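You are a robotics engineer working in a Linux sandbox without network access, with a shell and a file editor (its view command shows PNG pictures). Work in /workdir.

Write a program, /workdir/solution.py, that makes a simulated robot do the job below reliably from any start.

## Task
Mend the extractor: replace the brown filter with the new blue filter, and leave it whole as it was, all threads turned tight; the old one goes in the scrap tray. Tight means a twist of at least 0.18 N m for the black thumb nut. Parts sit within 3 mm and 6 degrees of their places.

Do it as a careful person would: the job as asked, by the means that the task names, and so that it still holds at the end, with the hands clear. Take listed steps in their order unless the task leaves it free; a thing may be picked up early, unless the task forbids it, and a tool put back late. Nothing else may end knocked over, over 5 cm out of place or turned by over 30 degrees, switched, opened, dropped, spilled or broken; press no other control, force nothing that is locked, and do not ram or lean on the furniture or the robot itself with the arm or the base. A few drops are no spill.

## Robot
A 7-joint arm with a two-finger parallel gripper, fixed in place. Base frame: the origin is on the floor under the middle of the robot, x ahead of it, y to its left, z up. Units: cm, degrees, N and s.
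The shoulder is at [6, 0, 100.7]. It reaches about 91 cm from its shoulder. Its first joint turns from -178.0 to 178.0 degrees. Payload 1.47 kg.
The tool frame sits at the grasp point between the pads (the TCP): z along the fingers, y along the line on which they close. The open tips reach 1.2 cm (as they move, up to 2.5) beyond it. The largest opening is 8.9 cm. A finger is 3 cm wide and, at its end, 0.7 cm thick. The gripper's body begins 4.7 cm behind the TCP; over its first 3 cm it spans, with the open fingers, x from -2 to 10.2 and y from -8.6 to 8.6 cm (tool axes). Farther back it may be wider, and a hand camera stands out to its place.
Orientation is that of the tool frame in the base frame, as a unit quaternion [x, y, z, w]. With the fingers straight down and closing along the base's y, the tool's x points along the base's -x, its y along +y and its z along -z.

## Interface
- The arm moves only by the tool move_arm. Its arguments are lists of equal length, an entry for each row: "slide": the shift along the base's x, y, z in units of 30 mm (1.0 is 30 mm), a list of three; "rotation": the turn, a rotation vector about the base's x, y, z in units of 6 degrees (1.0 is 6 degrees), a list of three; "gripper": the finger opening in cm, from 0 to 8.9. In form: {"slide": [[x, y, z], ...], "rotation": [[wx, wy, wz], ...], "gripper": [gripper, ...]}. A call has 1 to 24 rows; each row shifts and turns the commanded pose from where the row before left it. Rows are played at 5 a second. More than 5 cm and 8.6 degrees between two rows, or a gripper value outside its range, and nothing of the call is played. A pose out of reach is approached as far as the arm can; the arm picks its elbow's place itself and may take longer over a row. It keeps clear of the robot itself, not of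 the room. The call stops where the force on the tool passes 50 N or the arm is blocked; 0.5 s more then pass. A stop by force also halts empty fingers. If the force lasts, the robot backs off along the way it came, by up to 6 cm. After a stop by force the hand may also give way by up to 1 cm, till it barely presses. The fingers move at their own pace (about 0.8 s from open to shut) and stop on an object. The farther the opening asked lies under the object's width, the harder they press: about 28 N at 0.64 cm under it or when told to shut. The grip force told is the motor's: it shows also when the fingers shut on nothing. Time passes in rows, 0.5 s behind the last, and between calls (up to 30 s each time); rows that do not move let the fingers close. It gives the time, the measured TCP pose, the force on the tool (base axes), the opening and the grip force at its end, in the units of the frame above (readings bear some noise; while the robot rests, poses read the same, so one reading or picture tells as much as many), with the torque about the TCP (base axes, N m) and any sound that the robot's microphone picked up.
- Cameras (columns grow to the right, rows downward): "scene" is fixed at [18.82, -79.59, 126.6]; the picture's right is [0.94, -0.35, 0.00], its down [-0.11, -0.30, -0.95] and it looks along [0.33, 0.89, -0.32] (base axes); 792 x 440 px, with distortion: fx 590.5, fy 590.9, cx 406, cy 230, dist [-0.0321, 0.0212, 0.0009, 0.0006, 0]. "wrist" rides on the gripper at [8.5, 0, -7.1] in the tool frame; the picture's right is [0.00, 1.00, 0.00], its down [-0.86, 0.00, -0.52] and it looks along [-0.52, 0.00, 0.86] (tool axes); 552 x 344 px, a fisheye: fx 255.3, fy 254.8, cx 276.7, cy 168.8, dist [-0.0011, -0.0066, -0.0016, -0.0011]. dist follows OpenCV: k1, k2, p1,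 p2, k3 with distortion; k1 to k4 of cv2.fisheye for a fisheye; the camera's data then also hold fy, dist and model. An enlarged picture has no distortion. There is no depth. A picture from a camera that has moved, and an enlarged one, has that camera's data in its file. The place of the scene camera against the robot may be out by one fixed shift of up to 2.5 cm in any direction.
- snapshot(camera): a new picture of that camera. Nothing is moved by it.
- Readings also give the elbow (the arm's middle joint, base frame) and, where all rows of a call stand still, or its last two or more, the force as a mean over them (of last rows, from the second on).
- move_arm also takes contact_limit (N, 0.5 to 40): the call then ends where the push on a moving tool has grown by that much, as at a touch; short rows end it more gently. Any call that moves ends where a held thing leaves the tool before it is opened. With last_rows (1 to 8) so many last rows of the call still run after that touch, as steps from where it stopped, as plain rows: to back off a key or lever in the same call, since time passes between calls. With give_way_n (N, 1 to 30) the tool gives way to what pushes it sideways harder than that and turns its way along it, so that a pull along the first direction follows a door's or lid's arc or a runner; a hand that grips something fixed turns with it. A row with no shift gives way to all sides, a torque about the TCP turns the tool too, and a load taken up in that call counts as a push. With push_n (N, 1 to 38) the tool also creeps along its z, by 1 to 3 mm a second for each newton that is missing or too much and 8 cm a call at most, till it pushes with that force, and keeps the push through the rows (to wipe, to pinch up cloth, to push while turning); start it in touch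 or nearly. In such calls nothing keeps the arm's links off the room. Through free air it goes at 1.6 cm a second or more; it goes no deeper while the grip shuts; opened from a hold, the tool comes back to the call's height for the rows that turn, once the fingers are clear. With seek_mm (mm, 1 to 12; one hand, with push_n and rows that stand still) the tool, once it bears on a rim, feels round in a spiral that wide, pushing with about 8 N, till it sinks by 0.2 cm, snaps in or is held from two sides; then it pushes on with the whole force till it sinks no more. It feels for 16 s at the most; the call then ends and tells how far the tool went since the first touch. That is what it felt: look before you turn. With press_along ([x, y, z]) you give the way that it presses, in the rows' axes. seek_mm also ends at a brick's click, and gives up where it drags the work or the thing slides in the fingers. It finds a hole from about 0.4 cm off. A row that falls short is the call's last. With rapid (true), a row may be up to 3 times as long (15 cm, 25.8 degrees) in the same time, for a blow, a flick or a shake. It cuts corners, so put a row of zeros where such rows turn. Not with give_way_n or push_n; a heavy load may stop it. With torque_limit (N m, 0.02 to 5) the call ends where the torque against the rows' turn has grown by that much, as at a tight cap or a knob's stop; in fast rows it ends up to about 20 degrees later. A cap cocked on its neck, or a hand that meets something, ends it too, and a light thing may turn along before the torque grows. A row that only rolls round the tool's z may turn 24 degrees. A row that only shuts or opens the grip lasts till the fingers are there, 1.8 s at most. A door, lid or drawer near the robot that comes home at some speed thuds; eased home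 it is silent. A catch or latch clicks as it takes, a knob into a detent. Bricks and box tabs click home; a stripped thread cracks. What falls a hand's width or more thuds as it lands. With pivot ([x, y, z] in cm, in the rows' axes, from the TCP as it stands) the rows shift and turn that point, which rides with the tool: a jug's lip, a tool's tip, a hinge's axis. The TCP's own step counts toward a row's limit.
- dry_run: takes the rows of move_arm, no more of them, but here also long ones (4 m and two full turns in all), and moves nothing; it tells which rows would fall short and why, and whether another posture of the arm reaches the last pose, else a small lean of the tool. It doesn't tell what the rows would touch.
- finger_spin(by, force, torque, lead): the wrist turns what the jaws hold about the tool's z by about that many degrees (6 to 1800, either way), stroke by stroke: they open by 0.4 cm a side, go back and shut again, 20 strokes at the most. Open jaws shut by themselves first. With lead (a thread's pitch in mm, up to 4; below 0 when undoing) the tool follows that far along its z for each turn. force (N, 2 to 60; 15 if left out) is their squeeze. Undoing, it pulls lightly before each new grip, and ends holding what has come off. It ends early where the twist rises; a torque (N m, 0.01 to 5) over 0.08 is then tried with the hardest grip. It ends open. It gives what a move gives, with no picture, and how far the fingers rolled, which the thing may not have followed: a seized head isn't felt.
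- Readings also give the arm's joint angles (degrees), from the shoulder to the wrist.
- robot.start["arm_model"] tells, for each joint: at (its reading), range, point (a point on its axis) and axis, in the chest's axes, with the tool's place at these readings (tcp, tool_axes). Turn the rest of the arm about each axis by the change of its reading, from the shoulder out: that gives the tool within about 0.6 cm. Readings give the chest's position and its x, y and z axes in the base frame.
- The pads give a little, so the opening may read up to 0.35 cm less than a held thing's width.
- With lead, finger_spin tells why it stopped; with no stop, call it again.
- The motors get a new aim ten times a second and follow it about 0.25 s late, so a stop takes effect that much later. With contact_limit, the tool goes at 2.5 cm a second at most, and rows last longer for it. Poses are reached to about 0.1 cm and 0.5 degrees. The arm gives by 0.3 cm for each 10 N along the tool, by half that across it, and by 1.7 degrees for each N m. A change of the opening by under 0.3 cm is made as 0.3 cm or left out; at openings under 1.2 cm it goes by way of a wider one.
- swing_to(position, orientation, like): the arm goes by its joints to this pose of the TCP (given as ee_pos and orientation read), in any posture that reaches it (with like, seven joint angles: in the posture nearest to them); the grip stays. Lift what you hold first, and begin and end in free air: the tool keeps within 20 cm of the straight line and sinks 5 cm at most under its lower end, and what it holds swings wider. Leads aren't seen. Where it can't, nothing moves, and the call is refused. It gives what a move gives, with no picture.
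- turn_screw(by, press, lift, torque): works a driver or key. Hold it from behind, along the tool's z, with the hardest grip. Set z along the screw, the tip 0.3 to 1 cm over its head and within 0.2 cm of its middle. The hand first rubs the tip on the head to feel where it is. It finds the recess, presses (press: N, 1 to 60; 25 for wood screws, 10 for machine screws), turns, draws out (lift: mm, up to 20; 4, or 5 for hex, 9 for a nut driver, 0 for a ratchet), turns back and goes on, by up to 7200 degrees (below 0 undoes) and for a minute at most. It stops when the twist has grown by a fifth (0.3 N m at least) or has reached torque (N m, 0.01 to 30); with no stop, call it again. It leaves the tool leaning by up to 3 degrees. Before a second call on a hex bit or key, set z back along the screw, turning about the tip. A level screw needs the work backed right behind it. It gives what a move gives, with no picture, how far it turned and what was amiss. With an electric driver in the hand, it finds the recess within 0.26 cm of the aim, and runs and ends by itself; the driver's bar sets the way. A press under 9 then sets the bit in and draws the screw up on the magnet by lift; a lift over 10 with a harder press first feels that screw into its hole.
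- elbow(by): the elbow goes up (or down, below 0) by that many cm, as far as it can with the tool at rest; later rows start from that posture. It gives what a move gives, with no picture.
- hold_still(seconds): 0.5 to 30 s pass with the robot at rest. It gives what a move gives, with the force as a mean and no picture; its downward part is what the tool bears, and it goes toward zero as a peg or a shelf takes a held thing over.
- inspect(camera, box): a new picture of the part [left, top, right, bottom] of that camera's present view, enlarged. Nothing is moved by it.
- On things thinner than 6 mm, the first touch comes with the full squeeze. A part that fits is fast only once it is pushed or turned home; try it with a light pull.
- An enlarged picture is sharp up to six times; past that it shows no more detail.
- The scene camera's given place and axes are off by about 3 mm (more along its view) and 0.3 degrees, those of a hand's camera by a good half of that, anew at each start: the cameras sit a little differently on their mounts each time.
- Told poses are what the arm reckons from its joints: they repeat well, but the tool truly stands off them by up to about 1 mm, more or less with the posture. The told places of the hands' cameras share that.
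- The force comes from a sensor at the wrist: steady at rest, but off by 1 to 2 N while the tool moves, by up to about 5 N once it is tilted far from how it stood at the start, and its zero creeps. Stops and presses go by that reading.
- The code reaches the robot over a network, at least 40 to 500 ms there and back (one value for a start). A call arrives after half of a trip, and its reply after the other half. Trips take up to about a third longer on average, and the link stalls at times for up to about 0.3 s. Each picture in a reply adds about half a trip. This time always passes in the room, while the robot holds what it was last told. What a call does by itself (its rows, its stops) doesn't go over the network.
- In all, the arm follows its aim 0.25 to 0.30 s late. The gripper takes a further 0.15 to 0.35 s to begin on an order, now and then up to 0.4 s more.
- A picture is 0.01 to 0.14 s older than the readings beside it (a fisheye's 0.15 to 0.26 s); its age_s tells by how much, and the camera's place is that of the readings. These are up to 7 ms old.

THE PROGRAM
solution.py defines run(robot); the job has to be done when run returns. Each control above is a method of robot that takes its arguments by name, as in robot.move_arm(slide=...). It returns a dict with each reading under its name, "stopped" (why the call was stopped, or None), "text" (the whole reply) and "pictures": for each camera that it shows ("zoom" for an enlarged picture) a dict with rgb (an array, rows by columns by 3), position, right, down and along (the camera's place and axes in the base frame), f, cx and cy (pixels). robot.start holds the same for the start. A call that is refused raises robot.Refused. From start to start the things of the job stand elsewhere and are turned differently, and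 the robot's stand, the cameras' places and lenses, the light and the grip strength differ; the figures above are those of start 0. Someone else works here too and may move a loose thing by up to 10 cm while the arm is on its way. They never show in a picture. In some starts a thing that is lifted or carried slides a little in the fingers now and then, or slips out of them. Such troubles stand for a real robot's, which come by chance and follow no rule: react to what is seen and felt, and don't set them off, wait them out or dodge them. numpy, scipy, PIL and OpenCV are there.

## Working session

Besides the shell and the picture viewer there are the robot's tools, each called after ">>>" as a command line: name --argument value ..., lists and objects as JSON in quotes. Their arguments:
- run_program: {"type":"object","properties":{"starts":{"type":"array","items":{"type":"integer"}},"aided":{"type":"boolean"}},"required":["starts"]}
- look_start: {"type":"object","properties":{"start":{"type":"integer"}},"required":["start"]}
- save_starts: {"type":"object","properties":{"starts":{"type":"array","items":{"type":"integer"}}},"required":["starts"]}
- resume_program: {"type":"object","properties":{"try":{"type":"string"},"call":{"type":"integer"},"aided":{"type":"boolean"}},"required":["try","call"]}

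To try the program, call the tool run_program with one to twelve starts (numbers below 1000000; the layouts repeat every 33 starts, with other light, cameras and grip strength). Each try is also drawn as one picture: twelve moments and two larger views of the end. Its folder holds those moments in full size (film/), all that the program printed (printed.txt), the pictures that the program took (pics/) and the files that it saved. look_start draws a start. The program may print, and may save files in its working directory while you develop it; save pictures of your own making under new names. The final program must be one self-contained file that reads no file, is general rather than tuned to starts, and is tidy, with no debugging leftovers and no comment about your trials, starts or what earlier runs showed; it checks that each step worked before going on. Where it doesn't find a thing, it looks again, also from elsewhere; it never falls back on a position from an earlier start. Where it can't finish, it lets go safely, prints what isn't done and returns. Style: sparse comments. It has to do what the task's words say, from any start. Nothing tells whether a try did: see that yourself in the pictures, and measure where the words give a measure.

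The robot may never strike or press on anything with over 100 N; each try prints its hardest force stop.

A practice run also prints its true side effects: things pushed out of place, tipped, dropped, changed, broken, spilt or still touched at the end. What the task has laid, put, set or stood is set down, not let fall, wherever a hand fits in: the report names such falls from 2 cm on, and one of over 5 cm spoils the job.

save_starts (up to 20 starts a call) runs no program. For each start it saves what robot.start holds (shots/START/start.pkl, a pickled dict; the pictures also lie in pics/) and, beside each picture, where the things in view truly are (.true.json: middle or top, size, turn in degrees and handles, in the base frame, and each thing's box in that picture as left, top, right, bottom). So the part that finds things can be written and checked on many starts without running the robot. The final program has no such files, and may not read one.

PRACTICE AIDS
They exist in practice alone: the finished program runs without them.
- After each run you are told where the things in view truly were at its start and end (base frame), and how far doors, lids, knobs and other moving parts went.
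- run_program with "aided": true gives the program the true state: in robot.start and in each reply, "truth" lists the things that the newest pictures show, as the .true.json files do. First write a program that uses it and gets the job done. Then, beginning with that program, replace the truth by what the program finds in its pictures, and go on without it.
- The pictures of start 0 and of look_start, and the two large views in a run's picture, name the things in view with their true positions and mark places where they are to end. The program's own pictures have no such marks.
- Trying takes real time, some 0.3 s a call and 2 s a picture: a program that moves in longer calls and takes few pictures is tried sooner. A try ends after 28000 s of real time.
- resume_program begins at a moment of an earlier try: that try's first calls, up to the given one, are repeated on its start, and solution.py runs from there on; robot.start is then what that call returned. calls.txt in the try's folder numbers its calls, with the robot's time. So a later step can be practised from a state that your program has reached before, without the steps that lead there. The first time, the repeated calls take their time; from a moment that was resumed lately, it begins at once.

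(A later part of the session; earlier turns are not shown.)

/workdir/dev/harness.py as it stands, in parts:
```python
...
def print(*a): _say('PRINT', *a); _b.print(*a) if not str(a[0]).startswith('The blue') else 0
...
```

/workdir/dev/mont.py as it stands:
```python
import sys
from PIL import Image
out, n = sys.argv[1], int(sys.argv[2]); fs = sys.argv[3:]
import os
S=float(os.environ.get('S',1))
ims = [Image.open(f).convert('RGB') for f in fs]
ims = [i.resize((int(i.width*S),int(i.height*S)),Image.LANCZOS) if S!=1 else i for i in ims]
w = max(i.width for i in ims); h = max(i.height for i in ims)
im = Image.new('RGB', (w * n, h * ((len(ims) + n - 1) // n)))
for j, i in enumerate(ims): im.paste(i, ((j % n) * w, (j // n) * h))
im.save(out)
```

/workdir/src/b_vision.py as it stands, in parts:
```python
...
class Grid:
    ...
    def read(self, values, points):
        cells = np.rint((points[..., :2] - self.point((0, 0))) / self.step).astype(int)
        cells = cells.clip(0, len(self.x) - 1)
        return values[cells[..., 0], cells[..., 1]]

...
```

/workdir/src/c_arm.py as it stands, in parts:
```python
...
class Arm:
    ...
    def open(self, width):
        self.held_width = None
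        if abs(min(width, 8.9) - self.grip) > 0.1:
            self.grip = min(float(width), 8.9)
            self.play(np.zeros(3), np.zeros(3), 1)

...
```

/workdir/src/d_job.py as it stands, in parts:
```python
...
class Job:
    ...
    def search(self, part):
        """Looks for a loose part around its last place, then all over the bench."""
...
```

```bash
cd /workdir && sed -n 1,420p src/d_job.py
```

```text
# ---------------------------------------------------------------- the job

class Job:
    def __init__(self, robot):
        self.arm = Arm(robot)
        self.bench = USUAL_BENCH
        self.rod = self.tray = None
        self.turn = 0.0
        self.stack = [BROWN, PAPER, FELT, COVER, NUT]
        self.loose = {}
        self.scrapped = self.unseated = self.tight = self.done = False
        self.part = self.held = self.hold = None
        self.tilt = 0
        self.map = Grid((45, 15), 80, 0.5)
        self.bare = np.zeros(self.map.x.shape, bool)
        self.tall = np.zeros(self.map.x.shape)

    # ---- room to move

    def heights(self, points, skip):
        """How high things stand at these points, leaving out the parts in skip."""
        from_rod = abs(turned(-self.turn * UP).apply(points - self.rod)[:, :2])
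        things = [(from_rod.max(1) - BODY_HALF, BODY_TOP)]
        things += [(np.hypot(*(points - place)[:, :2].T) - part.radius - 0.5, part.height + 0.5)
                   for part, place in self.loose.items() if part not in skip]
        if "rod" not in skip:
            things.append((np.hypot(*from_rod.T) - 3.5, ROD_TOP + 2))
        height = self.map.read(self.tall, points)
        for outside, top in things:
            height = np.maximum(height, top * np.clip(1 - outside / 2, 0, 1))
        return self.bench + height

    def awkwardness(self, place, pose, width, skip):
        points = place + pose.apply(hand_points(width))
        reach = stretch(place, pose)
        return (5 * np.maximum(self.heights(points, skip) - points[:, 2], 0).sum()
                + 30 * max(reach - 63.4, 0) + max(26 - reach, 0))

    def best_hand(self, point, tilts, places, width, skip, shunned=(), yaws=None):
        """The yaw and tilt that suit best; places(yaw, tilt) lists where the TCP has to go."""
        def cost(choice):
            yaw, tilt = choice
            return ((wrapped(yaw - azimuth(point)) / 50) ** 2 + abs(tilt - tilts[0]) / 8
                    + sum(20 * np.cos(np.radians(yaw - bad)) ** 6 for bad in shunned)
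                    + sum(self.awkwardness(place, hand(yaw, tilt), width, skip) for place in places(yaw, tilt)))

        if yaws is None:
            yaws = azimuth(point) + np.arange(-150, 151, 10)
        return min(((yaw, tilt) for yaw in yaws for tilt in tilts
                    if tilt <= 15 or abs(wrapped(yaw - azimuth(point))) < 95), key=cost)

    def overhead(self, place, pose):
        """Above the place and clear of the rod."""
        for rise in (5.5, 5.0, 4.5, 4.1, 3.8):
            high = at(place, self.bench + ROD_TOP + rise)
            if stretch(high, pose) < 63.8:
                break
        return high

    def rise(self):
        arm = self.arm
        high = self.overhead(arm.place, arm.pose)
        if arm.place[2] < high[2] - 0.5:
            arm.move(high, step=2.0)

    def perch(self, yaw, reach=54):
        return at(SHOULDER, self.bench + 38) + reach * heading(yaw)

    def straighten(self):
        """Joints 1 and 3 drift against each other near the shoulder; a swing high up resets them."""
        arm = self.arm
        yaw = azimuth(arm.place)
        arm.feel(self.perch(yaw), hand(yaw, 30), step=3.0)
        arm.swing(self.perch(yaw), hand(yaw, 30))

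    def travel(self, place, pose):
        arm = self.arm
        if apart(place, arm.place) > 2 or (pose * arm.pose.inv()).magnitude() > 0.3:
            high = at(place, max(place[2], self.overhead(place, pose)[2]))
            self.rise()
            if arm.feel(high, pose, step=3.0):
                raise Trouble("the hand was stopped on its way")
            if abs(arm.joints[2]) > 60 or np.linalg.norm(high - arm.place) > 1:
                self.straighten()
                arm.move(high, pose)
            elif abs(arm.joints[2]) > 25:
                arm.call("elbow", by=10)
        near = at(place, max(place[2], min(arm.place[2], self.bench + 13)))
        if np.linalg.norm(near - arm.place) > 0.3:
            arm.move(near, pose, step=2.0)
        if near[2] > place[2]:
            arm.move(place, pose, contact_limit=6)

    def lookout(self, point):
        """A wide view down on the point."""
        yaw = azimuth(point)
        self.travel(self.perch(yaw, np.clip(apart(point, SHOULDER) - 6, 42, 62)) - 5 * UP, hand(yaw, 30))
        return self.arm.look()

    def sweep(self):
        """Wide views of the bench, one after another."""
        for reach, yaws in ((54, (55, 20, -15, -50, 0, 40, 85)), (60, (65, 30, -5, -35)), (46, (-25, 10, 45, 75))):
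            for yaw in yaws:
                self.arm.move(self.perch(yaw, reach), hand(yaw, 30), step=4.5)
                yield self.arm.look(), self.perch(yaw, reach + 8)

    def wide_views(self, point):
        yield self.lookout(point), point
        yield from self.sweep()

    # ---- getting to know the bench

    def survey(self):
        views, extractors, blues = [], [], []
        for view, middle in self.sweep():
            views.append(view)
            grid = Grid(middle, 36, 0.3)
            extractors += find_extractor(view, grid, self.bench, self.stack)
            blues += find_part(view, BLUE, grid, self.bench + TRAY_FLOOR)
            if self.tray is None:
                self.tray = find_tray(view, grid, self.bench)
            sure = all(max((score for _, score in found), default=0) > 0.5 for found in (extractors, blues))
            if extractors and blues and self.tray is not None and len(views) >= (3 if sure else 7):
                break
        if not extractors or not blues or self.tray is None:
            raise Trouble("the extractor, the blue filter and the scrap tray were not all found")
        self.rod = at(max(extractors, key=lambda found: found[1])[0], self.bench)
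        self.loose[BLUE] = at(max(blues, key=lambda found: found[1])[0], self.bench + TRAY_FLOOR)
        views.append(self.lookout(self.rod))
        self.turn = body_turn(views[-1], self.rod)
        self.chart(views)

    def chart(self, views):
        """Marks the bare bench, and takes whatever else stands on it to be tall."""
        grid = self.map
        self.bare = sum(bare_bench(view, grid, self.bench, self.rod).astype(int) for view in views) >= 2
        low = self.bare | (grid.away(self.rod) < 10.5)
        for middle in (self.tray, self.loose[BLUE]):
            low |= grid.away(middle) < 11
        sector = np.rint(azimuth((grid.x, grid.y)) / 2).astype(int) + 90
        front = np.full(181, 50.0)
        np.minimum.at(front, sector[low], grid.away(SHOULDER)[low])
        low |= grid.away(SHOULDER) < front[sector] + 2
        self.tall = maximum_filter(np.minimum(2.2 * grid.step * distance_transform_edt(~low), 28), 5)

    def calibrate(self):
        """Finds how the hand camera sits on its mount, from views all round the stack."""
        arm = self.arm
        yaw = azimuth(self.rod)
        views = []
        for off, tilt in ((0, 30), (-85, 0), (0, 0), (85, 0)):
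            pose = hand(yaw + off, tilt)
            self.travel(self.overhead(self.rod, pose), pose)
            views.append(arm.look(self.rod + 11.5 * UP, 6.5))
            if len(views) == 1:
                found = find_extractor(views[0], Grid(self.rod, 9, 0.15), self.bench, self.stack)
                if not found or found[0][1] < 0.45:
                    raise Trouble("the extractor is not where it was seen")
                self.rod = at(found[0][0], self.bench)
        shape = extractor_shape(self.stack)
        rod, mount, _ = fit_mount(views, shape, self.rod)
        if min(fit_shape(View(view.data, mount), shape, rod, STANDING).support for view in views) < 0.5:
            raise Trouble("the views of the extractor do not agree")
        arm.mount, self.rod, self.bench = mount, rod, rod[2]

    # ---- looking

    def level(self, part):
        """Where the part's underside belongs on the rod."""
        below = [other for other in self.stack if other is not part]
        return self.rod + (SEAT_TOP + sum(other.height for other in below)) * UP

    def standoff(self, yaw, tilt):
        """From the rod to a place where the camera sees the seat past a held part."""
        return -heading(yaw) * np.interp(tilt, [15, 36, 60], [0, 7.3, 13.5])

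    def measure_rod(self, yaw, tilt):
        """Measures the extractor afresh, for it stands loose; ends near it."""
        arm, pose = self.arm, hand(yaw, tilt)
        shape = extractor_shape([part for part in self.stack if part is not NUT])
        back = self.standoff(yaw, tilt) * bool(self.held)
        if self.held and not back.any():
            shape.solids.append((self.held.radius + 0.2, ROD_TOP + 2, ROD_TOP + 5))
        for _ in range(4):
            self.travel(self.overhead(self.rod + back, pose), pose)
            view = arm.look(self.rod + 9 * UP, 7.5)
            fit = fit_shape(view, shape, self.rod, STANDING)
            if fit.support > 0.6:
                self.rod = at(fit.point, self.bench)
                return view
            found = find_extractor(view, Grid(self.rod, 5, 0.1), self.bench, self.stack)
            if not found or found[0][1] < 0.45:
                found = find_extractor(self.lookout(self.rod), Grid(self.rod, 18, 0.2), self.bench, self.stack)
            if found:
                self.rod = at(found[0][0], self.bench)
        raise Trouble("the extractor was not found again")

    def on_rod(self, view, part):
        """The part's fit, if the view shows it anywhere on the rod."""
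        level = self.level(part)
        fits = []
        for rise in np.arange(0, self.bench + ROD_TOP + 0.3 - level[2], 0.4):
            fit = fit_shape(view, part_shape(part, with_foot=False), level + rise * UP, [0.1, 0.1, 0.3, 2, 2])
            if fit.support > 0.55 and apart(fit.point, level) < 0.3 and face_likeness(view, part, fit) > 0.4:
                fits.append(fit)
                if fit.support > 0.8:
                    break
        return max(fits, key=lambda fit: fit.support, default=None)

    def sits(self, fit, part):
        return (fit is not None and abs(fit.point[2] - self.level(part)[2]) < 0.25
                and fit.axis[2] > np.cos(np.radians(5)))

    def spot(self, view, part, near, reach, least=0.65):
        """The part's fit, if the view shows it lying within reach of near."""
        fits = []
        for floor in {round(near[2], 1), round(self.bench + 0.2, 1)}:
            for point, _ in find_part(view, part, Grid(near, reach + part.radius + 2, 0.12), floor):
                fit = fit_shape(view, part_shape(part), at(point, floor), [1, 1, 0.3, 3, 3])
                if fit.support > least and face_likeness(view, part, fit) > 0.4:
                    fits.append(fit)
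        return max(fits, key=lambda fit: fit.support, default=None)

    def search(self, part):
        """Looks for a loose part around its last place, then all over the bench."""
        for view, middle in self.wide_views(self.loose[part]):
            grid, body = Grid(middle, 32, 0.2), Grid(self.rod, 9, 0.2)
            for area, floor in ((grid, 0.2), (body, BODY_TOP + 0.3), (body, self.level(part)[2] - self.bench)):
                for point, _ in find_part(view, part, area, self.bench + floor):
                    guess = at(point, self.bench + floor)
                    fit = self.spot(self.arm.look(guess, 7), part, guess, 2)
                    if fit and fit.axis[2] > 0.97 and apart(fit.point, self.rod) > part.radius:
                        self.loose[part] = fit.point
                        return
            for point, _, _ in find_lumps(view, part, grid, self.bench + part.height):
                plausible = self.map.read(self.tall, point) < 3 if part.hue else self.map.read(self.bare, point)
                if plausible and part is not COVER and self.lay_flat(part, point):
                    return
        raise Trouble(f"the {part.name} was not found")

    def gauge(self):
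        """Measures how the held part lies in the fingers; tells whether it was seen."""
        arm, part = self.arm, self.held
        point, axis = self.underside(), arm.pose.apply(self.hold.axis)
        view = arm.look(point + 0.5 * part.height * axis, part.radius + 2.2)
        best = None
        for x, z in [(0, 0)] + [(x, z) for x in (0, -0.5, 0.5) for z in (0.5, 1.0, 0, -0.4)]:
            fit = fit_shape(view, part_shape(part), point + arm.pose.apply([x, 0, z]), [0.5, 0.5, 0.5, 3, 3], axis)
            if best is None or fit.support > best.support + 0.05:
                best = fit
            if best.support > 0.7:
                break
        # The black nut shows little of its outline against the fingers or a dark floor.
        if best.support < (0.35 if np.linalg.norm(best.point - point) < 0.3 else 0.5):
            return False
        inward = arm.pose.inv()
        self.hold = Fit(inward.apply(best.point - arm.place), inward.apply(best.axis), best.support)
        return True

    def carry_pose(self, yaw):
        """The hand's pose that has the held part level, and the way from the TCP to its underside."""
        x, _, z = self.hold.axis
        tilt = np.degrees(np.arctan2(x, -z))
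        pose = hand(yaw, tilt if abs(tilt - self.tilt) > 2 else self.tilt)
        return pose, pose.apply(self.hold.point)

    # ---- taking

    def tilts(self, part):
        """Only a leaning hand reaches down past the rod to the lowest filter."""
        if part in (BROWN, BLUE):
            return 36, 40, 45, 50, 55, 60
        return (0,) if part is NUT else (0, 5, 10, 15)

    def reach_for(self, part, foot, yaw, tilt):
        """Lowers the open fingers round the part; tells whether they got there."""
        arm = self.arm
        place = foot + grasp_offset(part, yaw, tilt)
        arm.align(at(place, arm.place[2]), hand(yaw, tilt))
        if arm.feel(place, contact_limit=3.5):
            if arm.place[2] - place[2] > part.rim - part.bite - 1.0:
                arm.move(arm.place + 4 * UP)
                return False
            arm.move(arm.place + 0.15 * UP)
        return True

    def seize(self, part, foot, tilt, give=0.35):
        arm = self.arm
        arm.close(2 * part.radius - 0.08, give)
        point = arm.pose.inv().apply(foot - arm.place) * [1, 0, 1]
        self.held, self.tilt, self.hold = part, tilt, Fit(point, arm.pose.inv().apply(UP), 1.0)

    def pick_up(self, part):
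        arm = self.arm
        opening = 2 * part.radius + 1.7
        shunned = []
        for _ in range(6):
            foot = self.loose[part]
            yaw, tilt = self.best_hand(foot, self.tilts(part), lambda *way: [foot + grasp_offset(part, *way)],
                                       opening, [part], shunned)
            arm.open(opening)
            self.travel(foot + grasp_offset(part, yaw, tilt) + (part.height + 2.5) * UP, hand(yaw, tilt))
            view = arm.look(foot + part.height * UP, part.radius + 2.5)
            fit = self.spot(view, part, foot, 2, 0.45 if part is NUT else 0.6)
            if fit is None:
                self.search(part)
                continue
            self.loose[part] = fit.point
            if apart(fit.point, foot) > 1.5:
                continue
            if self.reach_for(part, fit.point, yaw, tilt):
                self.seize(part, fit.point, tilt)
                arm.move(arm.place + 4 * UP, step=1.5)
                self.gauge()
                return
            shunned.append(yaw)
        raise Trouble(f"the fingers did not get round the {part.name}")

    def lay_flat(self, part, near):
        """Takes a part that leans or stands on edge across its width, and lays it down in the open."""
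        arm = self.arm
        floor = self.bench + BODY_TOP * (apart(near, self.rod) < BODY_HALF + 1)
        self.travel(at(near, self.bench + 26), hand(azimuth(near), 30))
        lumps = list(find_lumps(arm.look(at(near, floor), 9), part, Grid(near, 8, 0.1), floor + part.height))
        if not lumps:
            return False
        middle, narrow, turn = lumps[0]
        place, opening = at(middle, floor + 3), 2 * part.radius + 2.2
        yaws = [turn, turn + 180] if narrow < 1.85 * part.radius else None
        yaw, _ = self.best_hand(place, [0], lambda *_: [place], opening, [part], yaws=yaws)
        arm.open(opening)
        self.travel(place + 7 * UP, hand(yaw))
        if arm.feel(place, contact_limit=3.5):
            arm.move(arm.place + 0.7 * UP)
        self.seize(part, arm.place - grasp_offset(part, yaw, 0), 0, give=part.radius + 0.5)
        arm.move(arm.place + 4 * UP, step=1.5)
        spot = self.free_spot(part)
        # One that stood on edge is tipped well over before it is let go.
        self.travel(spot + 8 * UP, hand(azimuth(spot), 45 if narrow < 1.7 * part.radius else 0))
        arm.feel(spot + UP, step=0.3, contact_limit=3)
        self.loose[part] = spot
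        self.let_go()
        arm.move(arm.place + 6 * UP, step=1.5)
        return True

    def rod_hand(self, part, tilts):
        def places(yaw, tilt):
            high = self.overhead(self.rod, hand(yaw, tilt))
            return [self.level(part) + grasp_offset(part, yaw, tilt), high, high + self.standoff(yaw, tilt)]

        return self.best_hand(self.rod, tilts, places, 2 * part.radius + 1.7, ["rod", part])

    def reach_onto_rod(self, part):
        """Brings the open fingers round the top part of the stack; tells its place and the tilt."""
        yaw, tilt = self.rod_hand(part, self.tilts(part))
        self.arm.open(2 * part.radius + 1.7)
        fit = self.on_rod(self.measure_rod(yaw, tilt), part)
        if fit is None:
            raise Trouble(f"the {part.name} is not on the rod")
        foot = self.level(part) if self.sits(fit, part) else at(self.rod, fit.point[2])
        if not self.reach_for(part, foot, yaw, tilt):
            raise Trouble(f"the fingers did not get round the {part.name}")
        return foot, tilt

    def underside(self):
        return self.arm.place + self.arm.pose.apply(self.hold.point)

    def take_off(self, part):
        arm = self.arm
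        foot, tilt = self.reach_onto_rod(part)
        if part is NUT:
            self.unscrew()
            foot = arm.place - grasp_offset(part, 0, 0)
        self.seize(part, foot, tilt)
        self.lift_clear()

    def lift_clear(self):
        arm = self.arm
        for _ in range(4):
            arm.feel(arm.place + max(self.bench + ROD_TOP + 0.9 - self.underside()[2], 0) * UP, contact_limit=10)
            if self.held is NUT:
                arm.unroll()
            self.gauge()
            if self.underside()[2] > self.bench + ROD_TOP + 0.4:
                self.stack = [part for part in self.stack if part is not self.held]
                self.unseated = False
                return
        raise Trouble(f"the {self.held.name} did not come off the rod")

    def unscrew(self):
        self.tight = False
        for _ in range(6):
            stopped = self.arm.spin(-1800)
            if "come off" in stopped:
                return
            if stopped:
                break
        raise Trouble("the nut did not come off its thread")

    # ---- putting

    def let_go(self):
        arm, part = self.arm, self.held
        arm.open(2 * part.radius + 1.5)
        self.held = None

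    def set_down(self, point):
        """Stands the held part at the point; tells whether nothing was in the way."""
        arm, part = self.arm, self.held
        yaw, _ = self.best_hand(point, [self.tilt], lambda *way: [point + grasp_offset(part, *way)],
                                2 * part.radius + 1.5, [part])
        pose, offset = self.carry_pose(yaw)
        self.travel(point - offset + 4 * UP, pose)
        self.gauge()
        pose, offset = self.carry_pose(yaw)
        place = point - offset
        if not arm.feel(place + 0.8 * UP, pose, contact_limit=4):
            arm.feel(place - 0.8 * UP, step=0.2, contact_limit=3)
```

```bash
cd /workdir && sed -n '421,$p' src/d_job.py
```

```text
        if arm.place[2] > place[2] + 0.7:
            arm.move(arm.place + 4 * UP)
            return False
        self.loose[part] = arm.place + offset
        self.let_go()
        arm.move(arm.place + (part.height + 2.5) * UP, step=1.5)
        return True

    def free_spot(self, part):
        grid = self.map
        room = grid.step * distance_transform_edt(self.bare)
        room = np.minimum(room, grid.away(self.rod) - 1.42 * BODY_HALF - 1)
        room = np.minimum(room, grid.away(self.tray) - 0.71 * TRAY_SIDE)
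        for other, place in self.loose.items():
            if other is not part:
                room = np.minimum(room, grid.away(place) - other.radius)
        reach, way = grid.away(SHOULDER), grid.away(self.rod) + 0.1
        # What slips on the way tends to roll on, so the way had better not lead to the front edge.
        edgeward = np.maximum(self.rod[0] - grid.x, 0) / way
        cost = (0.25 * way + 5 * edgeward ** 2 + np.maximum(9 - room, 0) ** 2 / 2
                + np.maximum(abs(reach - 51) - 14, 0) ** 2 + 0.5 * maximum_filter(self.tall, 49))
        cell = np.unravel_index(np.where(room > part.radius + 1.5, cost, np.inf).argmin(), cost.shape)
        if room[cell] <= part.radius + 1.5:
            raise Trouble("there is no free place on the bench")
        return at(grid.point(cell), self.bench)

    def park(self, part):
        for _ in range(4):
            spot = self.free_spot(part)
            if self.set_down(spot):
                return
            self.bare &= self.map.away(spot) > 4
        raise Trouble(f"the {part.name} could not be set down")

    def find_scrap_tray(self):
        for view, middle in self.wide_views(self.tray):
            tray = find_tray(view, Grid(middle, 36, 0.3), self.bench)
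            if tray is not None:
                self.tray = tray
                return
        raise Trouble("the scrap tray was not found")

    def scrap(self, part):
        if not self.set_down(at(self.tray, self.bench + TRAY_FLOOR)):
            raise Trouble(f"the {part.name} could not be set down in the tray")
        self.check_scrapped()

    def check_scrapped(self):
        self.find_scrap_tray()
        middle = at(self.tray, self.bench + TRAY_FLOOR)
        fit = self.spot(self.arm.look(middle, 9), BROWN, middle, 6)
        if fit is None or apart(fit.point, middle) > 5:
            raise Trouble("the brown filter is not in the scrap tray")
        self.loose[BROWN], self.scrapped = fit.point, True

    def over_rod(self, part):
        """Brings the held part level and in line, just above the rod."""
        yaw, tilt = self.rod_hand(part, [self.tilt])
        self.measure_rod(yaw, tilt)
        if not self.gauge():
            raise Trouble(f"the {part.name} is not seen well in the fingers")
        pose, offset = self.carry_pose(yaw)
        lean = np.degrees((pose * hand(yaw, tilt).inv()).magnitude())
        if lean > 8 or (part is NUT and (lean > 4 or apart(offset, (0, 0)) > 0.35)):
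            raise Trouble(f"the {part.name} has slid in the fingers")
        place = self.rod + (ROD_TOP + 0.5) * UP - offset
        self.arm.move(at(place, max(self.arm.place[2], place[2] + 0.3)), pose)
        self.arm.align(place, pose)
        return yaw, place

    def thread(self, part):
        """Slides the held part down the rod onto the stack."""
        arm = self.arm
        yaw, start = self.over_rod(part)
        depth = self.bench + ROD_TOP + 0.5 - self.level(part)[2]

        def gone():
            return start[2] - arm.place[2]

        arm.feel(start - min(1.6, depth) * UP, step=0.2, contact_limit=3)
        if gone() < 1.0:
            arm.press(6, seek_mm=5)
        if gone() < 1.0:
            raise Trouble(f"the {part.name} did not go onto the rod")
        self.stack.append(part)
        del self.loose[part]
        if gone() < depth - 0.7:
            arm.feel(at(arm.place, start[2] - depth + 0.5), contact_limit=5)
        for force in (6, 6, 8, 10):
            if gone() < depth - 0.7:
                arm.press(force, rows=12, give_way_n=2)
        if gone() < depth - 0.7:
            raise Trouble(f"the {part.name} stuck on the rod")
        if gone() < depth - 0.1 and not arm.feel(at(arm.place, start[2] - depth - 0.8), step=0.2, contact_limit=4):
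            raise Trouble(f"the {part.name} found no seat")
        self.let_go()
        self.rise()
        if not self.sits(self.on_rod(self.measure_rod(yaw, self.tilt), part), part):
            raise Trouble(f"the {part.name} does not sit on the stack")

    def start_nut(self, part):
        """Sets the held nut on the rod's end and runs it down."""
        arm = self.arm
        _, start = self.over_rod(part)
        arm.feel(start - 1.2 * UP, step=0.15, contact_limit=3)
        if arm.place[2] > start[2] - 0.85:
            arm.press(4, seek_mm=3)
        self.stack.append(part)
        del self.loose[part]
        self.held = None
        self.run_down()

    def run_down(self):
        arm = self.arm
        for _ in range(4):
            stopped = arm.spin(1800, torque=TWIST)
            if stopped:
                break
        if "torque asked" in stopped:
            self.tight = "torque asked" in arm.spin(45, torque=TWIST)
        self.rise()
        arm.unroll()
        if not self.sits(self.on_rod(self.measure_rod(azimuth(self.rod), 0), NUT), NUT):
            self.tight = False
            raise Trouble("the nut does not sit on the cover")
        if not self.tight:
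            raise Trouble("the nut did not get tight")

    # ---- the steps

    def shift(self, part, put):
        self.part = part
        if part is BROWN:
            self.find_scrap_tray()
        if part in self.stack:
            self.take_off(part)
        else:
            self.pick_up(part)
        put(part)

    def advance(self):
        """Does whatever comes next, going by what is on the rod."""
        count = len(self.stack)
        if self.part is None:
            self.survey()
            self.calibrate()
            self.part = NUT
        elif self.unseated or self.stack != MENDED[:count]:
            self.shift(self.stack[-1], self.scrap if self.stack[-1] is BROWN else self.park)
        elif not self.scrapped:
            self.shift(BROWN, self.scrap)
        elif count < len(MENDED):
            self.shift(MENDED[count], self.start_nut if MENDED[count] is NUT else self.thread)
        elif not self.tight:
            self.part = NUT
            self.reach_onto_rod(NUT)
            self.run_down()
        else:
            self.part, self.scrapped = BROWN, False
            self.check_scrapped()
            self.done = True

    def recover(self):
        """Frees the hand and finds out where the part in question is."""
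        arm, part = self.arm, self.part
        if part is None:
            return
        if self.held and arm.held_width:
            if apart(self.underside(), self.rod) < SEAT_RADIUS:
                self.lift_clear()
            self.park(part)
            return
        if self.held or part not in self.loose:
            self.loose[part] = at(arm.place, self.bench)
        self.held = None
        arm.open(2 * part.radius + 1.7)
        self.rise()
        arm.unroll()
        if part in self.stack or apart(arm.place, self.rod) < 12:
            self.stack = [other for other in self.stack if other is not part]
            fit = self.on_rod(self.measure_rod(*self.rod_hand(part, [20, 10, 30])), part)
            self.unseated = fit is not None and not self.sits(fit, part)
            if fit is not None:
                self.stack.append(part)
                del self.loose[part]
                return
        self.search(part)
        if self.loose[part][2] > self.bench + BODY_TOP - 1:
            self.pick_up(part)
            self.park(part)

    def mend(self):
        self.arm.open(8.9)
        self.arm.swing(self.perch(55), hand(55, 30))
        setbacks = 0
        step = self.advance
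        while not self.done:
            try:
                step()
                step = self.advance
            except Trouble:
                setbacks += 1
                if setbacks > SETBACKS:
                    raise
                step = self.recover

    def withdraw(self):
        """Lets go only once the held part bears on something, and gets the hand clear."""
        arm = self.arm
        if self.held and arm.held_width:
            try:
                self.recover()
            except Trouble:
                arm.held_width = None
                arm.feel(at(arm.place, self.bench), contact_limit=4)
        arm.open(max(arm.grip, arm.width + 1.5))
        self.rise()
        arm.feel(self.perch(azimuth(arm.place)), step=3.0)

    def left_to_do(self):
        left = [f"put the {part.name} in its place on the rod" for k, part in enumerate(MENDED)
                if self.stack[:k + 1] != MENDED[:k + 1] or (self.unseated and part is self.stack[-1])]
        return ["put the brown filter in the scrap tray"] * (not self.scrapped) + left + ["tighten the nut"] * (not self.tight)


def run(robot):
    job = Job(robot)
    try:
        job.mend()
        print("The blue filter is in, the nut is tight and the brown filter is in the scrap tray.")
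    except Trouble as trouble:
        print(f"Stopped, because {trouble}. Not done: {'; '.join(job.left_to_do())}.")
    try:
        job.withdraw()
    except Trouble as trouble:
        print(f"The hand may not be clear: {trouble}.")
```

```bash
cd /workdir && ls runs/019_start1013/pics | tail -30 | tr '\n' ' '; S=1.4 python3 dev/mont.py v/a.png 2 runs/019_start1013/pics/157_wrist.png runs/019_start1013/pics/163_wrist.png; grep -n "INJECT\|TROUBLE\|PRINT" runs/019_start1013/log.txt; grep "TRUE blue\|TRUE pleat" runs/019_start1013/log.txt | tail -4
```

```text
735_zoom.json 735_zoom.png 737_zoom.json 737_zoom.png 739_wrist.json 739_wrist.png 740_zoom.json 740_zoom.png 741_zoom.json 741_zoom.png 743_wrist.json 743_wrist.png 745_wrist.json 745_wrist.png 746_zoom.json 746_zoom.png 747_zoom.json 747_zoom.png 749_wrist.json 749_wrist.png 750_zoom.json 750_zoom.png 751_zoom.json 751_zoom.png 753_wrist.json 753_wrist.png 755_zoom.json 755_zoom.png 757_wrist.json 757_wrist.png 384: 409.7         INJECT blue filter at [55.22 39.06 93.89] rod dist 4.2
388: 415.4       ! TROUBLE in measure_rod the part slipped out of the fingers
602: 484.2   ! TROUBLE in search the blue filter was not found
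783: 551.8   ! TROUBLE in search the blue filter was not found
963: 619.5   ! TROUBLE in search the blue filter was not found
1148: 684.3   ! TROUBLE in search the blue filter was not found
1330: 752.7   ! TROUBLE in search the blue filter was not found
1516: 822.0   ! TROUBLE in search the blue filter was not found
1694: 887.5   ! TROUBLE in search the blue filter was not found
1878: 955.9   ! TROUBLE in search the blue filter was not found
2063:1025.4   ! TROUBLE in search the blue filter was not found
2242:1091.0   ! TROUBLE in search the blue filter was not found
2245:1091.0 PRINT Stopped, because the blue filter was not found. Not done: put the blue filter in its place on the rod; put the paper filter in its place on the rod; put the felt filter in its place on the rod; put the cover in its place on the rod; put the thumb nut in its place on the rod; tighten the nut.
 407.4           TRUE blue filter [63.5 56.6 79.6] yaw -96.0 tilt 0
 409.7               TRUE blue filter [63.5 56.6 92.2] yaw -96.0 tilt 0
 415.4               TRUE blue filter [52.9 49.9 76.7] yaw -166.0 tilt 90
 415.4               TRUE pleated paper filter [46.8 50.9 75.2] yaw -133.0 tilt 0
```

View /workdir/v/a.png

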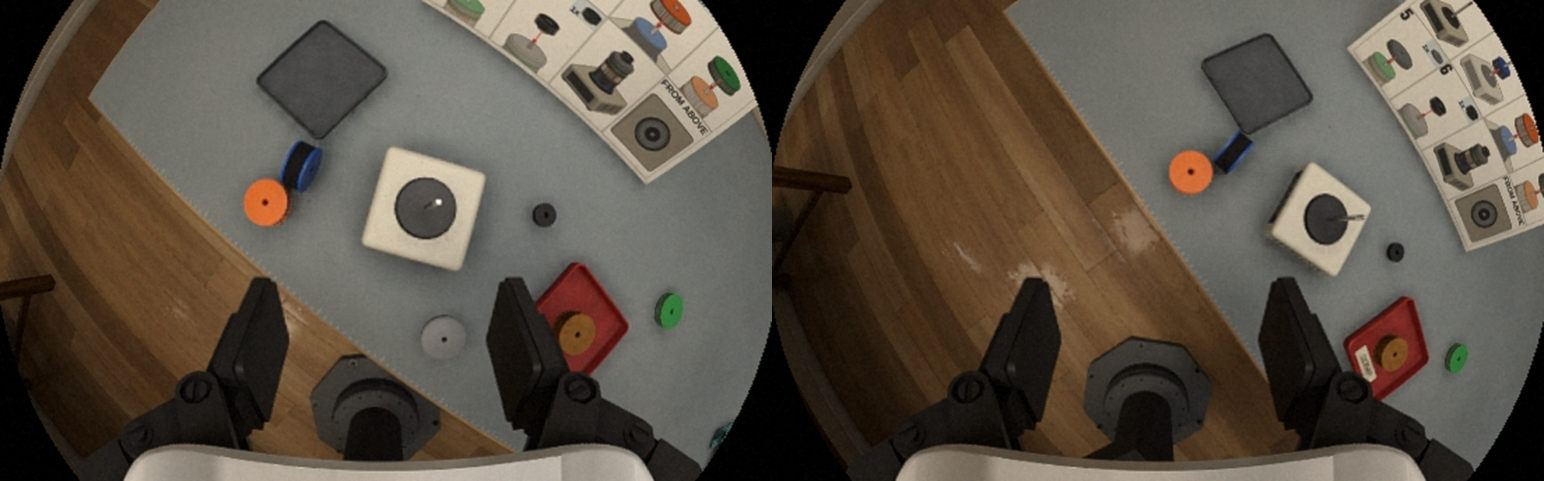

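```bash
cd /workdir && cat dev/drops.py | head -30; python3 dev/drops.py 018 | cut -c1-170; python3 dev/drops.py 019 | cut -c1-170; cat dev/vis.py | head -40
```

```text
# drops.py PREFIX : injected drops with where the part truly landed, and the troubles after each
import sys,glob,re
for d in sorted(glob.glob('/workdir/runs/%s*'%sys.argv[1]),key=lambda d:int(d.split('start')[1])):
    L=open(d+'/log.txt').read().split('\n'); print('==',d.split('/')[-1], 'swings',sum(' swin ' in l for l in L)); last=None
    for i,l in enumerate(L):
        if 'INJECT' in l:
            name=l.split('INJECT ')[1].split(' at')[0]; key=name.split()[0]
            t=next((re.sub(' +',' ',x.split('TRUE')[1]) for x in L[i:] if 'TRUE' in x and key in x.split('TRUE')[1].split('[')[0]),'unseen')
            print(' ',l.split()[0],name,l.split('rod dist')[1],'->',t[t.find('['):])
        elif 'TROUBLE' in l and 'INJECT' not in ' '.join(L[i-8:i]):
            m=l.split('TROUBLE in ')[1][:100]
            if m!=last: print('     ',l.split()[0],m)
            last=m
== 018_start1004 swings 1
  239.0 thumb nut  0.0 -> [61.8 37. 88.7] yaw 90.0 tilt 0
  457.6 brown filter  11.5 -> [40.1 39.3 75.3] yaw 95.0 tilt 180
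  496.7 brown filter  28.8 -> [36.8 22.8 76.4] yaw 75.0 tilt 154
      525.6 lay_flat the fingers closed to 6.0 cm instead of 5.5
      549.6 lay_flat the fingers closed to 5.97 cm instead of 5.5
      596.0 lay_flat the fingers closed to 5.92 cm instead of 5.5
      666.8 lay_flat the fingers closed to 5.89 cm instead of 5.5
  742.6 brown filter  21.8 -> [51.2 19.8 75.7] yaw 31.0 tilt 180
== 018_start1005 swings 1
  236.1 thumb nut  15.6 -> [39.9 41.3 74.8] yaw -108.0 tilt 0
  259.1 cover  17.8 -> [49.5 37.6 74.5] yaw -47.0 tilt 0
  358.3 brown filter  14.5 -> [50.6 4.4 77. ] yaw -98.0 tilt 33
      383.8 lay_flat the fingers closed to 6.03 cm instead of 5.5
      403.9 lay_flat the fingers closed to 6.01 cm instead of 5.5
      424.5 lay_flat the fingers closed to 5.96 cm instead of 5.5
      450.3 lay_flat the fingers closed to 5.92 cm instead of 5.5
      475.7 lay_flat the fingers closed to 5.88 cm instead of 5.5
      500.3 lay_flat the fingers closed to 2.88 cm instead of 5.5
  613.5 blue filter  7.3 -> [39.4 11.1 75.3] yaw 52.0 tilt 0
== 018_start1006 swings 1
  224.2 thumb nut  22.7 -> [61.9 5.9 74.8] yaw 18.0 tilt 0
  284.1 felt filter  20.4 -> [58.4 11.2 77.3] yaw -163.0 tilt 0
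  314.4 felt filter  49.6 -> [ 64.4 -21.8 74.8] yaw -174.0 tilt 0
  387.4 brown filter  15.7 -> [ 6.5 15.8 7.3] yaw -25.0 tilt 90
      448.5 search the brown filter was not found
== 018_start1007 swings 1
      284.6 set_down the part slipped out of the fingers
  385.9 brown filter  25.1 -> [68.4 4. 75.3] yaw 88.0 tilt 180
  417.7 brown filter  30.2 -> [45.1 -0.2 75.3] yaw -92.0 tilt 0
  449.6 brown filter  26.8 -> [43.7 15.2 75.3] yaw -46.0 tilt 0
  525.5 blue filter  7.2 -> [44.3 31.8 76.4] yaw -98.0 tilt 153
      556.6 lay_flat the fingers closed to 5.96 cm instead of 5.5
      603.8 lay_flat the fingers closed to 5.92 cm instead of 5.5
== 018_start1008 swings 4
  242.3 thumb nut  8.4 -> [45.7 36. 79.8] yaw 80.0 tilt 180
      316.0 search the thumb nut was not found
      405.3 lay_flat the hand did not get to [ 89.2  27.4 100.1]: out of reach
      472.7 search the thumb nut was not found
      528.7 lay_flat the hand did not get to [ 92.7  23.3 100.1]: out of reach
      564.8 lay_flat the fingers closed to 0.0 cm instead of 2.9
      635.6 search the thumb nut was not found
      670.7 lay_flat the fingers closed to 0.0 cm instead of 2.9
      701.3 lay_flat the hand did not get to [ 92.6  26.8 100.1]: out of reach
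      738.4 lay_flat the fingers closed to 0.0 cm instead of 2.9
== 018_start1009 swings 1
  240.5 thumb nut  21.1 -> [45.5 27.1 74.8] yaw 115.0 tilt 180
  279.3 thumb nut  21.1 -> [42.9 20.8 74.8] yaw 107.0 tilt 180
  341.5 cover  11.5 -> [35.3 29. 74.5] yaw -67.0 tilt 0
  382.0 felt filter  15.2 -> [51.4 19.9 74.8] yaw -132.0 tilt 0
      882.2 pick_up the fingers did not get round the thumb nut
== 018_start1010 swings 1
  265.2 cover  7.8 -> [49.8 40.1 74.5] yaw -134.0 tilt 0
  296.5 felt filter  35.7 -> [ 62.6 -10.8 74.8] yaw 173.0 tilt 0
  380.8 brown filter  18.0 -> [51.3 2.7 75.7] yaw -172.0 tilt 0
  416.7 brown filter  17.4 -> [20.7 0.9 5.9] yaw -88.0 tilt 180
      488.0 search the brown filter was not found
== 018_start1011 swings 1
  244.7 thumb nut  18.0 -> [50.2 16.3 74.8] yaw -82.0 tilt 0
      274.4 set_down the part slipped out of the fingers
      298.4 lay_flat the fingers closed to 0.0 cm instead of 5.7
== 019_start1012 swings 1
  236.3 thumb nut  10.9 -> [68.4 14.4 74.8] yaw -49.0 tilt 0
  324.9 paper filter  38.1 -> [69.4 -5.7 75.2] yaw -99.0 tilt 0
  513.2 cover  5.4 -> [58.8 37. 74.6] yaw 113.0 tilt 180
      565.7 thread the cover stuck on the rod
      598.6 measure_rod the part slipped out of the fingers
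== 019_start1013 swings 1
  409.7 blue filter  4.2 -> [52.9 49.9 76.7] yaw -166.0 tilt 90
      484.2 search the blue filter was not found
== 019_start1014 swings 1
  394.0 brown filter  16.4 -> [56.6 9.6 75.7] yaw 76.0 tilt 180
  424.9 brown filter  19.2 -> [58.8 9. 75.7] yaw -41.0 tilt 0
  492.0 blue filter  17.5 -> [53.2 49. 75.3] yaw -85.0 tilt 0
== 019_start1015 swings 1
      527.7 measure_rod the part slipped out of the fingers
  586.9 cover  7.9 -> [48.5 13.5 74.5] yaw -141.0 tilt 0
  621.4 cover  0.1 -> [51.5 2.6 74.5] yaw -2.0 tilt 0
== 019_start1016 swings 2
  276.5 cover  16.3 -> [42.9 41.7 74.5] yaw -71.0 tilt 0
  340.7 paper filter  32.4 -> [54. -7.6 75.2] yaw 125.0 tilt 180
  418.1 blue filter  9.9 -> [39. 36.7 75.3] yaw -104.0 tilt 0
== 019_start1017 swings 1
  388.1 brown filter  8.5 -> [ 45.4 -48.4 76.8] yaw 53.0 tilt 90
      480.0 pick_up the fingers did not get round the brown filter
== 019_start1018 swings 1
  308.9 felt filter  16.7 -> [37.6 16. 74.8] yaw -147.0 tilt 0
  570.5 thumb nut  9.0 -> [35.9 48.3 74.8] yaw -86.0 tilt 180
  606.3 thumb nut  19.0 -> [37.3 46.9 74.8] yaw -101.0 tilt 0
== 019_start1019 swings 1
  278.0 cover  7.7 -> [-64.9 58.2 2.9] yaw 164.0 tilt 90
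      377.0 search the cover was not found
import pickle, json, glob, sys, time
from PIL import Image
exec(open('/workdir/src/a_head.py').read()+open('/workdir/src/b_vision.py').read())
np.set_printoptions(precision=2,suppress=True,linewidth=170)
Z=np.zeros(6); FULL=[BROWN,PAPER,FELT,COVER,NUT]
def load(f):
    c=json.load(open(f[:-4]+'.json')); c['rgb']=np.array(Image.open(f).convert('RGB')); return c
def overlay(view, shape, fit, k=1):
    im=cv2.resize(view.data['rgb'],None,fx=k,fy=k,interpolation=cv2.INTER_CUBIC)
    lean=np.degrees(np.cross(UP,fit.axis)[:2]/np.sinc(np.arccos(min(fit.axis[2],1))/np.pi)); pose=np.r_[fit.point,lean]
    for u,v in view.project(placed(pose,outline(shape,pose,view.position)[0])):
        cv2.circle(im,(int(round((u+.5)*k-.5)),int(round((v+.5)*k-.5))),1,(255,0,255),-1)
    return im
def sheet(ims,n,out='/workdir/v/a.png',s=1):
    h=max(i.shape[0] for i in ims); w=max(i.shape[1] for i in ims); o=np.zeros((h*((len(ims)+n-1)//n),w*n,3),np.uint8)
    for j,i in enumerate(ims): o[j//n*h:j//n*h+i.shape[0], j%n*w:j%n*w+i.shape[1]]=i
    Image.fromarray(cv2.resize(o,None,fx=s,fy=s,interpolation=cv2.INTER_AREA)).save(out)
def tilt(f): return round(float(np.degrees(np.arccos(min(1,f.axis[2])))),1)
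```

```bash
cd /workdir && cat > dev/seat.py <<'EOF'
# seat.py PREFIX... : measured height of each part on the rod against its level
import sys,glob,re
import numpy as np
LV={'brown':5.6,'blue':5.6,'paper':8.2,'felt':10.6,'cover':12.2,'thumb':13.3}
res={}
for p in sys.argv[1:]:
  for d in sorted(glob.glob('/workdir/runs/%s*'%p)):
    L=open(d+'/log.txt').read().split('\n'); bench=None; part=None
    for l in L:
        m=re.search(r'  rod \[\s*\S+\s+\S+\s+([\d.]+)\s*\]',l)
        if m: bench=float(m.group(1))
        m=re.search(r'> shift (\w+)',l)
        if m: part=m.group(1)
        m=re.search(r'< on_rod Fit\(\[\s*\S+\s+\S+\s+([\d.]+)\s*\] lean (\S+) sup (\S+)\)',l)
        if m and bench: res.setdefault(part,[]).append((round(float(m.group(1))-bench-LV[part],2),float(m.group(2)),d[-4:]))
for k,v in res.items():
    z=np.array([x[0] for x in v]); print(k,len(z),'mean %.2f sd %.2f'%(np.median(z),z[abs(z)<0.25].std()),sorted(v)[:2],sorted(v)[-4:])
EOF
python3 dev/seat.py 017 019; grep -n "on_rod\|TRUE grey\|< spot\|hold" runs/019_start1012/log.txt | sed -n '/ 5[0-9][0-9]\.\| 6[0-9][0-9]\./p' | cut -c1-150 | head -50
```

```text
thumb 37 mean 0.00 sd 0.02 [(-0.06, 0.1, 'rt19'), (-0.04, 0.2, '1015')] [(0.02, 0.3, '1012'), (0.02, 0.5, 'rt23'), (0.03, 0.3, 'rt28'), (0.05, 0.5, '1013')]
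cover 37 mean 0.04 sd 0.06 [(-0.11, 0.8, '1012'), (-0.07, 0.7, 'rt23')] [(0.08, 0.3, 'rt24'), (0.1, 0.4, '1013'), (0.11, 0.5, 'rt22'), (0.23, 0.3, '1012')]
felt 36 mean -0.03 sd 0.04 [(-0.1, 0.2, '1012'), (-0.09, 0.2, 'rt21')] [(0.04, 0.3, '1013'), (0.05, 0.1, 'rt22'), (0.08, 0.0, '1017'), (0.08, 0.1, 'rt23')]
paper 36 mean -0.04 sd 0.03 [(-0.1, 0.2, '1012'), (-0.08, 0.0, 'rt18')] [(-0.01, 0.1, 'rt16'), (0.02, 0.2, 'rt16'), (0.03, 0.3, 'rt22'), (0.06, 0.4, '1013')]
brown 19 mean 0.02 sd 0.05 [(-0.09, 0.2, 'rt23'), (-0.07, 0.2, '1012')] [(0.05, 0.0, 'rt17'), (0.05, 0.1, 'rt28'), (0.08, 0.1, '1013'), (0.09, 0.2, 'rt22')]
blue 17 mean 0.05 sd 0.05 [(-0.11, 0.4, '1012'), (-0.03, 0.3, '1015')] [(0.08, 0.4, 'rt17'), (0.08, 0.4, 'rt22'), (0.09, 0.5, '1018'), (0.1, 0.6, 'rt16')]
565: 503.4     < spot Fit([55.03 42.07 74.16] lean 0.1 sup 0.97) 
572: 510.8           TRUE grey filter cover [55.  42.  78.5] yaw -52.0 tilt 0
577: 510.8       hold [-0.02  0.03  2.39] [ 0. -0. -1.] world [55.01 42.02 78.12]
583: 513.2               TRUE grey filter cover [55.  42.  92.3] yaw -52.0 tilt 0
586: 518.5               TRUE grey filter cover [58.8 37.  74.6] yaw 113.0 tilt 180
612: 524.2     < spot Fit([58.83 37.03 74.44] lean 0.7 sup 0.96) 
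625: 532.8     < spot Fit([58.85 37.07 74.46] lean 1.3 sup 0.80) 
632: 540.1           TRUE grey filter cover [58.8 37.  78.6] yaw 114.0 tilt 180
649: 540.1       hold [-0.04  0.07  2.39] [ 0.  0. -1.] world [58.89 37.06 78.47]
655: 543.0               TRUE grey filter cover [58.8 37.  92. ] yaw 114.0 tilt 180
657: 545.9               TRUE grey filter cover [65.1 29.2 91.9] yaw 35.0 tilt 180
677: 545.9         hold [-0.03  0.03  2.38] [ 0.  0. -1.] world [65.13 29.2  91.75]
679: 547.7             TRUE grey filter cover [65.1 29.3 91.9] yaw 35.0 tilt 180
681: 548.9             TRUE grey filter cover [65.1 29.2 89.3] yaw 35.0 tilt 180
684: 551.5           TRUE grey filter cover [65.1 29.3 87.7] yaw 35.0 tilt 180
686: 552.7           TRUE grey filter cover [65.1 29.3 87.5] yaw 35.0 tilt 180
695: 567.5           TRUE grey filter cover [64.9 29.2 88.9] yaw 35.0 tilt 179
700: 567.5       hold [-0.04  0.03  2.38] [ 0.02  0.   -1.  ] world [64.98 29.21 88.8 ]
702: 568.9           TRUE grey filter cover [65.  29.2 89.7] yaw 35.0 tilt 179
707: 568.9       hold [-0.03  0.02  2.42] [ 0.02  0.   -1.  ] world [65.   29.21 89.57]
713: 570.4             TRUE grey filter cover [65.  29.2 91.9] yaw 35.0 tilt 179
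715: 572.4             TRUE grey filter cover [50.4 20.5 92. ] yaw 33.0 tilt 179
717: 574.0             TRUE grey filter cover [50.5 20.5 85. ] yaw 33.0 tilt 179
719: 577.5             TRUE grey filter cover [50.4 20.5 78.4] yaw 33.0 tilt 179
724: 577.5         hold [-0.03  0.02  2.4 ] [ 0.02 -0.   -1.  ] world [50.45 20.49 78.2 ]
726: 580.0             TRUE grey filter cover [50.5 20.5 75.1] yaw 33.0 tilt 179
728: 581.7             TRUE grey filter cover [50.6 20.5 74.6] yaw 33.0 tilt 180
730: 583.5             TRUE grey filter cover [50.5 20.4 74.6] yaw 33.0 tilt 180
742: 587.0     < spot Fit([50.6  20.51 74.45] lean 1.2 sup 0.85) 
750: 594.9           TRUE grey filter cover [50.5 20.5 74.6] yaw 33.0 tilt 180
752: 596.4           TRUE grey filter cover [50.5 20.5 78.5] yaw 33.0 tilt 180
757: 596.4       hold [-0.04 -0.01  2.42] [ 0.01  0.   -1.  ] world [50.56 20.48 78.33]
763: 598.6               TRUE grey filter cover [49.1 24.3 74.6] yaw 36.0 tilt 178
767: 600.8         TRUE grey filter cover [49.1 24.3 74.6] yaw 36.0 tilt 180
777: 602.7     < spot Fit([49.22 24.39 74.4 ] lean 2.0 sup 0.99) 
788: 610.4     < spot Fit([49.28 24.37 74.43] lean 1.3 sup 0.80) 
795: 617.4           TRUE grey filter cover [49.1 24.3 78.5] yaw 36.0 tilt 180
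800: 617.4       hold [-0.08  0.06  2.4 ] [ 0.  0. -1.] world [49.16 24.3  78.36]
806: 619.9               TRUE grey filter cover [49.1 24.3 92. ] yaw 36.0 tilt 180
808: 622.0               TRUE grey filter cover [65.  29.2 92. ] yaw 33.0 tilt 179
810: 622.0               TRUE grey filter cover [65.  29.2 91.9] yaw 33.0 tilt 179
817: 622.0         hold [-0.06  0.04  2.4 ] [ 0. -0. -1.] world [65.01 29.22 91.78]
819: 623.5             TRUE grey filter cover [65.1 29.3 92. ] yaw 33.0 tilt 180
821: 624.7             TRUE grey filter cover [65.1 29.2 89.3] yaw 33.0 tilt 179
824: 627.1           TRUE grey filter cover [65.1 29.3 87.7] yaw 33.0 tilt 179
826: 628.4           TRUE grey filter cover [65.1 29.3 87.4] yaw 33.0 tilt 179
828: 631.7           TRUE grey filter cover [65.1 29.3 86.8] yaw 33.0 tilt 180
831: 634.6           TRUE grey filter cover [65.  29.2 86.8] yaw 33.0 tilt 180
839: 636.2     < on_rod Fit([65.04 29.22 86.64] lean 0.3 sup 0.88) 
852: 645.0     < spot Fit([68.35 14.45 74.04] lean 1.0 sup 0.90) 
```

```bash
cd /workdir && grep -n "inspect\|< spot" runs/019_start1012/log.txt | sed -n '/ 503\.\| 532\.\| 587\.\| 645\./p' | cut -c1-120; grep -n "inspect\|< spot\|< search" runs/018_start1009/log.txt | sed -n '/ 2[4-9][0-9]\./p' | cut -c1-120 | head -20; cat dev/pic.py
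```

```text
559: 503.4     #191 inspect {'box': [182, 96, 367, 281]}
565: 503.4     < spot Fit([55.03 42.07 74.16] lean 0.1 sup 0.97) 
619: 532.8     #210 inspect {'box': [182, 96, 367, 281]}
625: 532.8     < spot Fit([58.85 37.07 74.46] lean 1.3 sup 0.80) 
738: 587.0     #243 inspect {'box': [182, 96, 366, 280]}
742: 587.0     < spot Fit([50.6  20.51 74.45] lean 1.2 sup 0.85) 
848: 645.0     #282 inspect {'box': [208, 116, 341, 249]}
852: 645.0     < spot Fit([68.35 14.45 74.04] lean 1.0 sup 0.90) 
103: 251.0     #37 inspect {'box': [180, 161, 258, 239]}
106: 251.0     #38 inspect {'box': [296, 161, 374, 239]}
109: 251.0     #39 inspect {'box': [223, 229, 301, 307]}
116: 255.0       #41 inspect {'box': [214, 126, 340, 252]}
147: 292.2     #60 inspect {'box': [180, 161, 258, 239]}
150: 292.2     #61 inspect {'box': [295, 162, 373, 240]}
153: 292.2     #62 inspect {'box': [223, 228, 301, 306]}
160: 296.1       #64 inspect {'box': [213, 126, 339, 252]}
# pic.py TRY call [call...] : the pictures taken at these calls
import sys,glob,re,os
def picfile(tr,call):
    calls=[l.split() for l in open(f'/workdir/runs/{tr}/calls.txt')]
    pics=[int(c[0]) for c in calls if c[-1] in('inspect','snapshot')]
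    files=[f for f in sorted(glob.glob(f'/workdir/runs/{tr}/pics/*.png'),key=lambda f:int(os.path.basename(f).split('_')[0])) if not os.path.basename(f).startswith('000')]
    return files[pics.index(call)-len(pics)]
if __name__=='__main__': print(' '.join(picfile(sys.argv[1],int(c)) for c in sys.argv[2:]))
```

```bash
cd /workdir && S=0.6 python3 dev/mont.py v/a.png 4 $(python3 dev/pic.py 019_start1012 191 210 282) $(python3 dev/pic.py 018_start1009 41)
```

```text
(no output)
```

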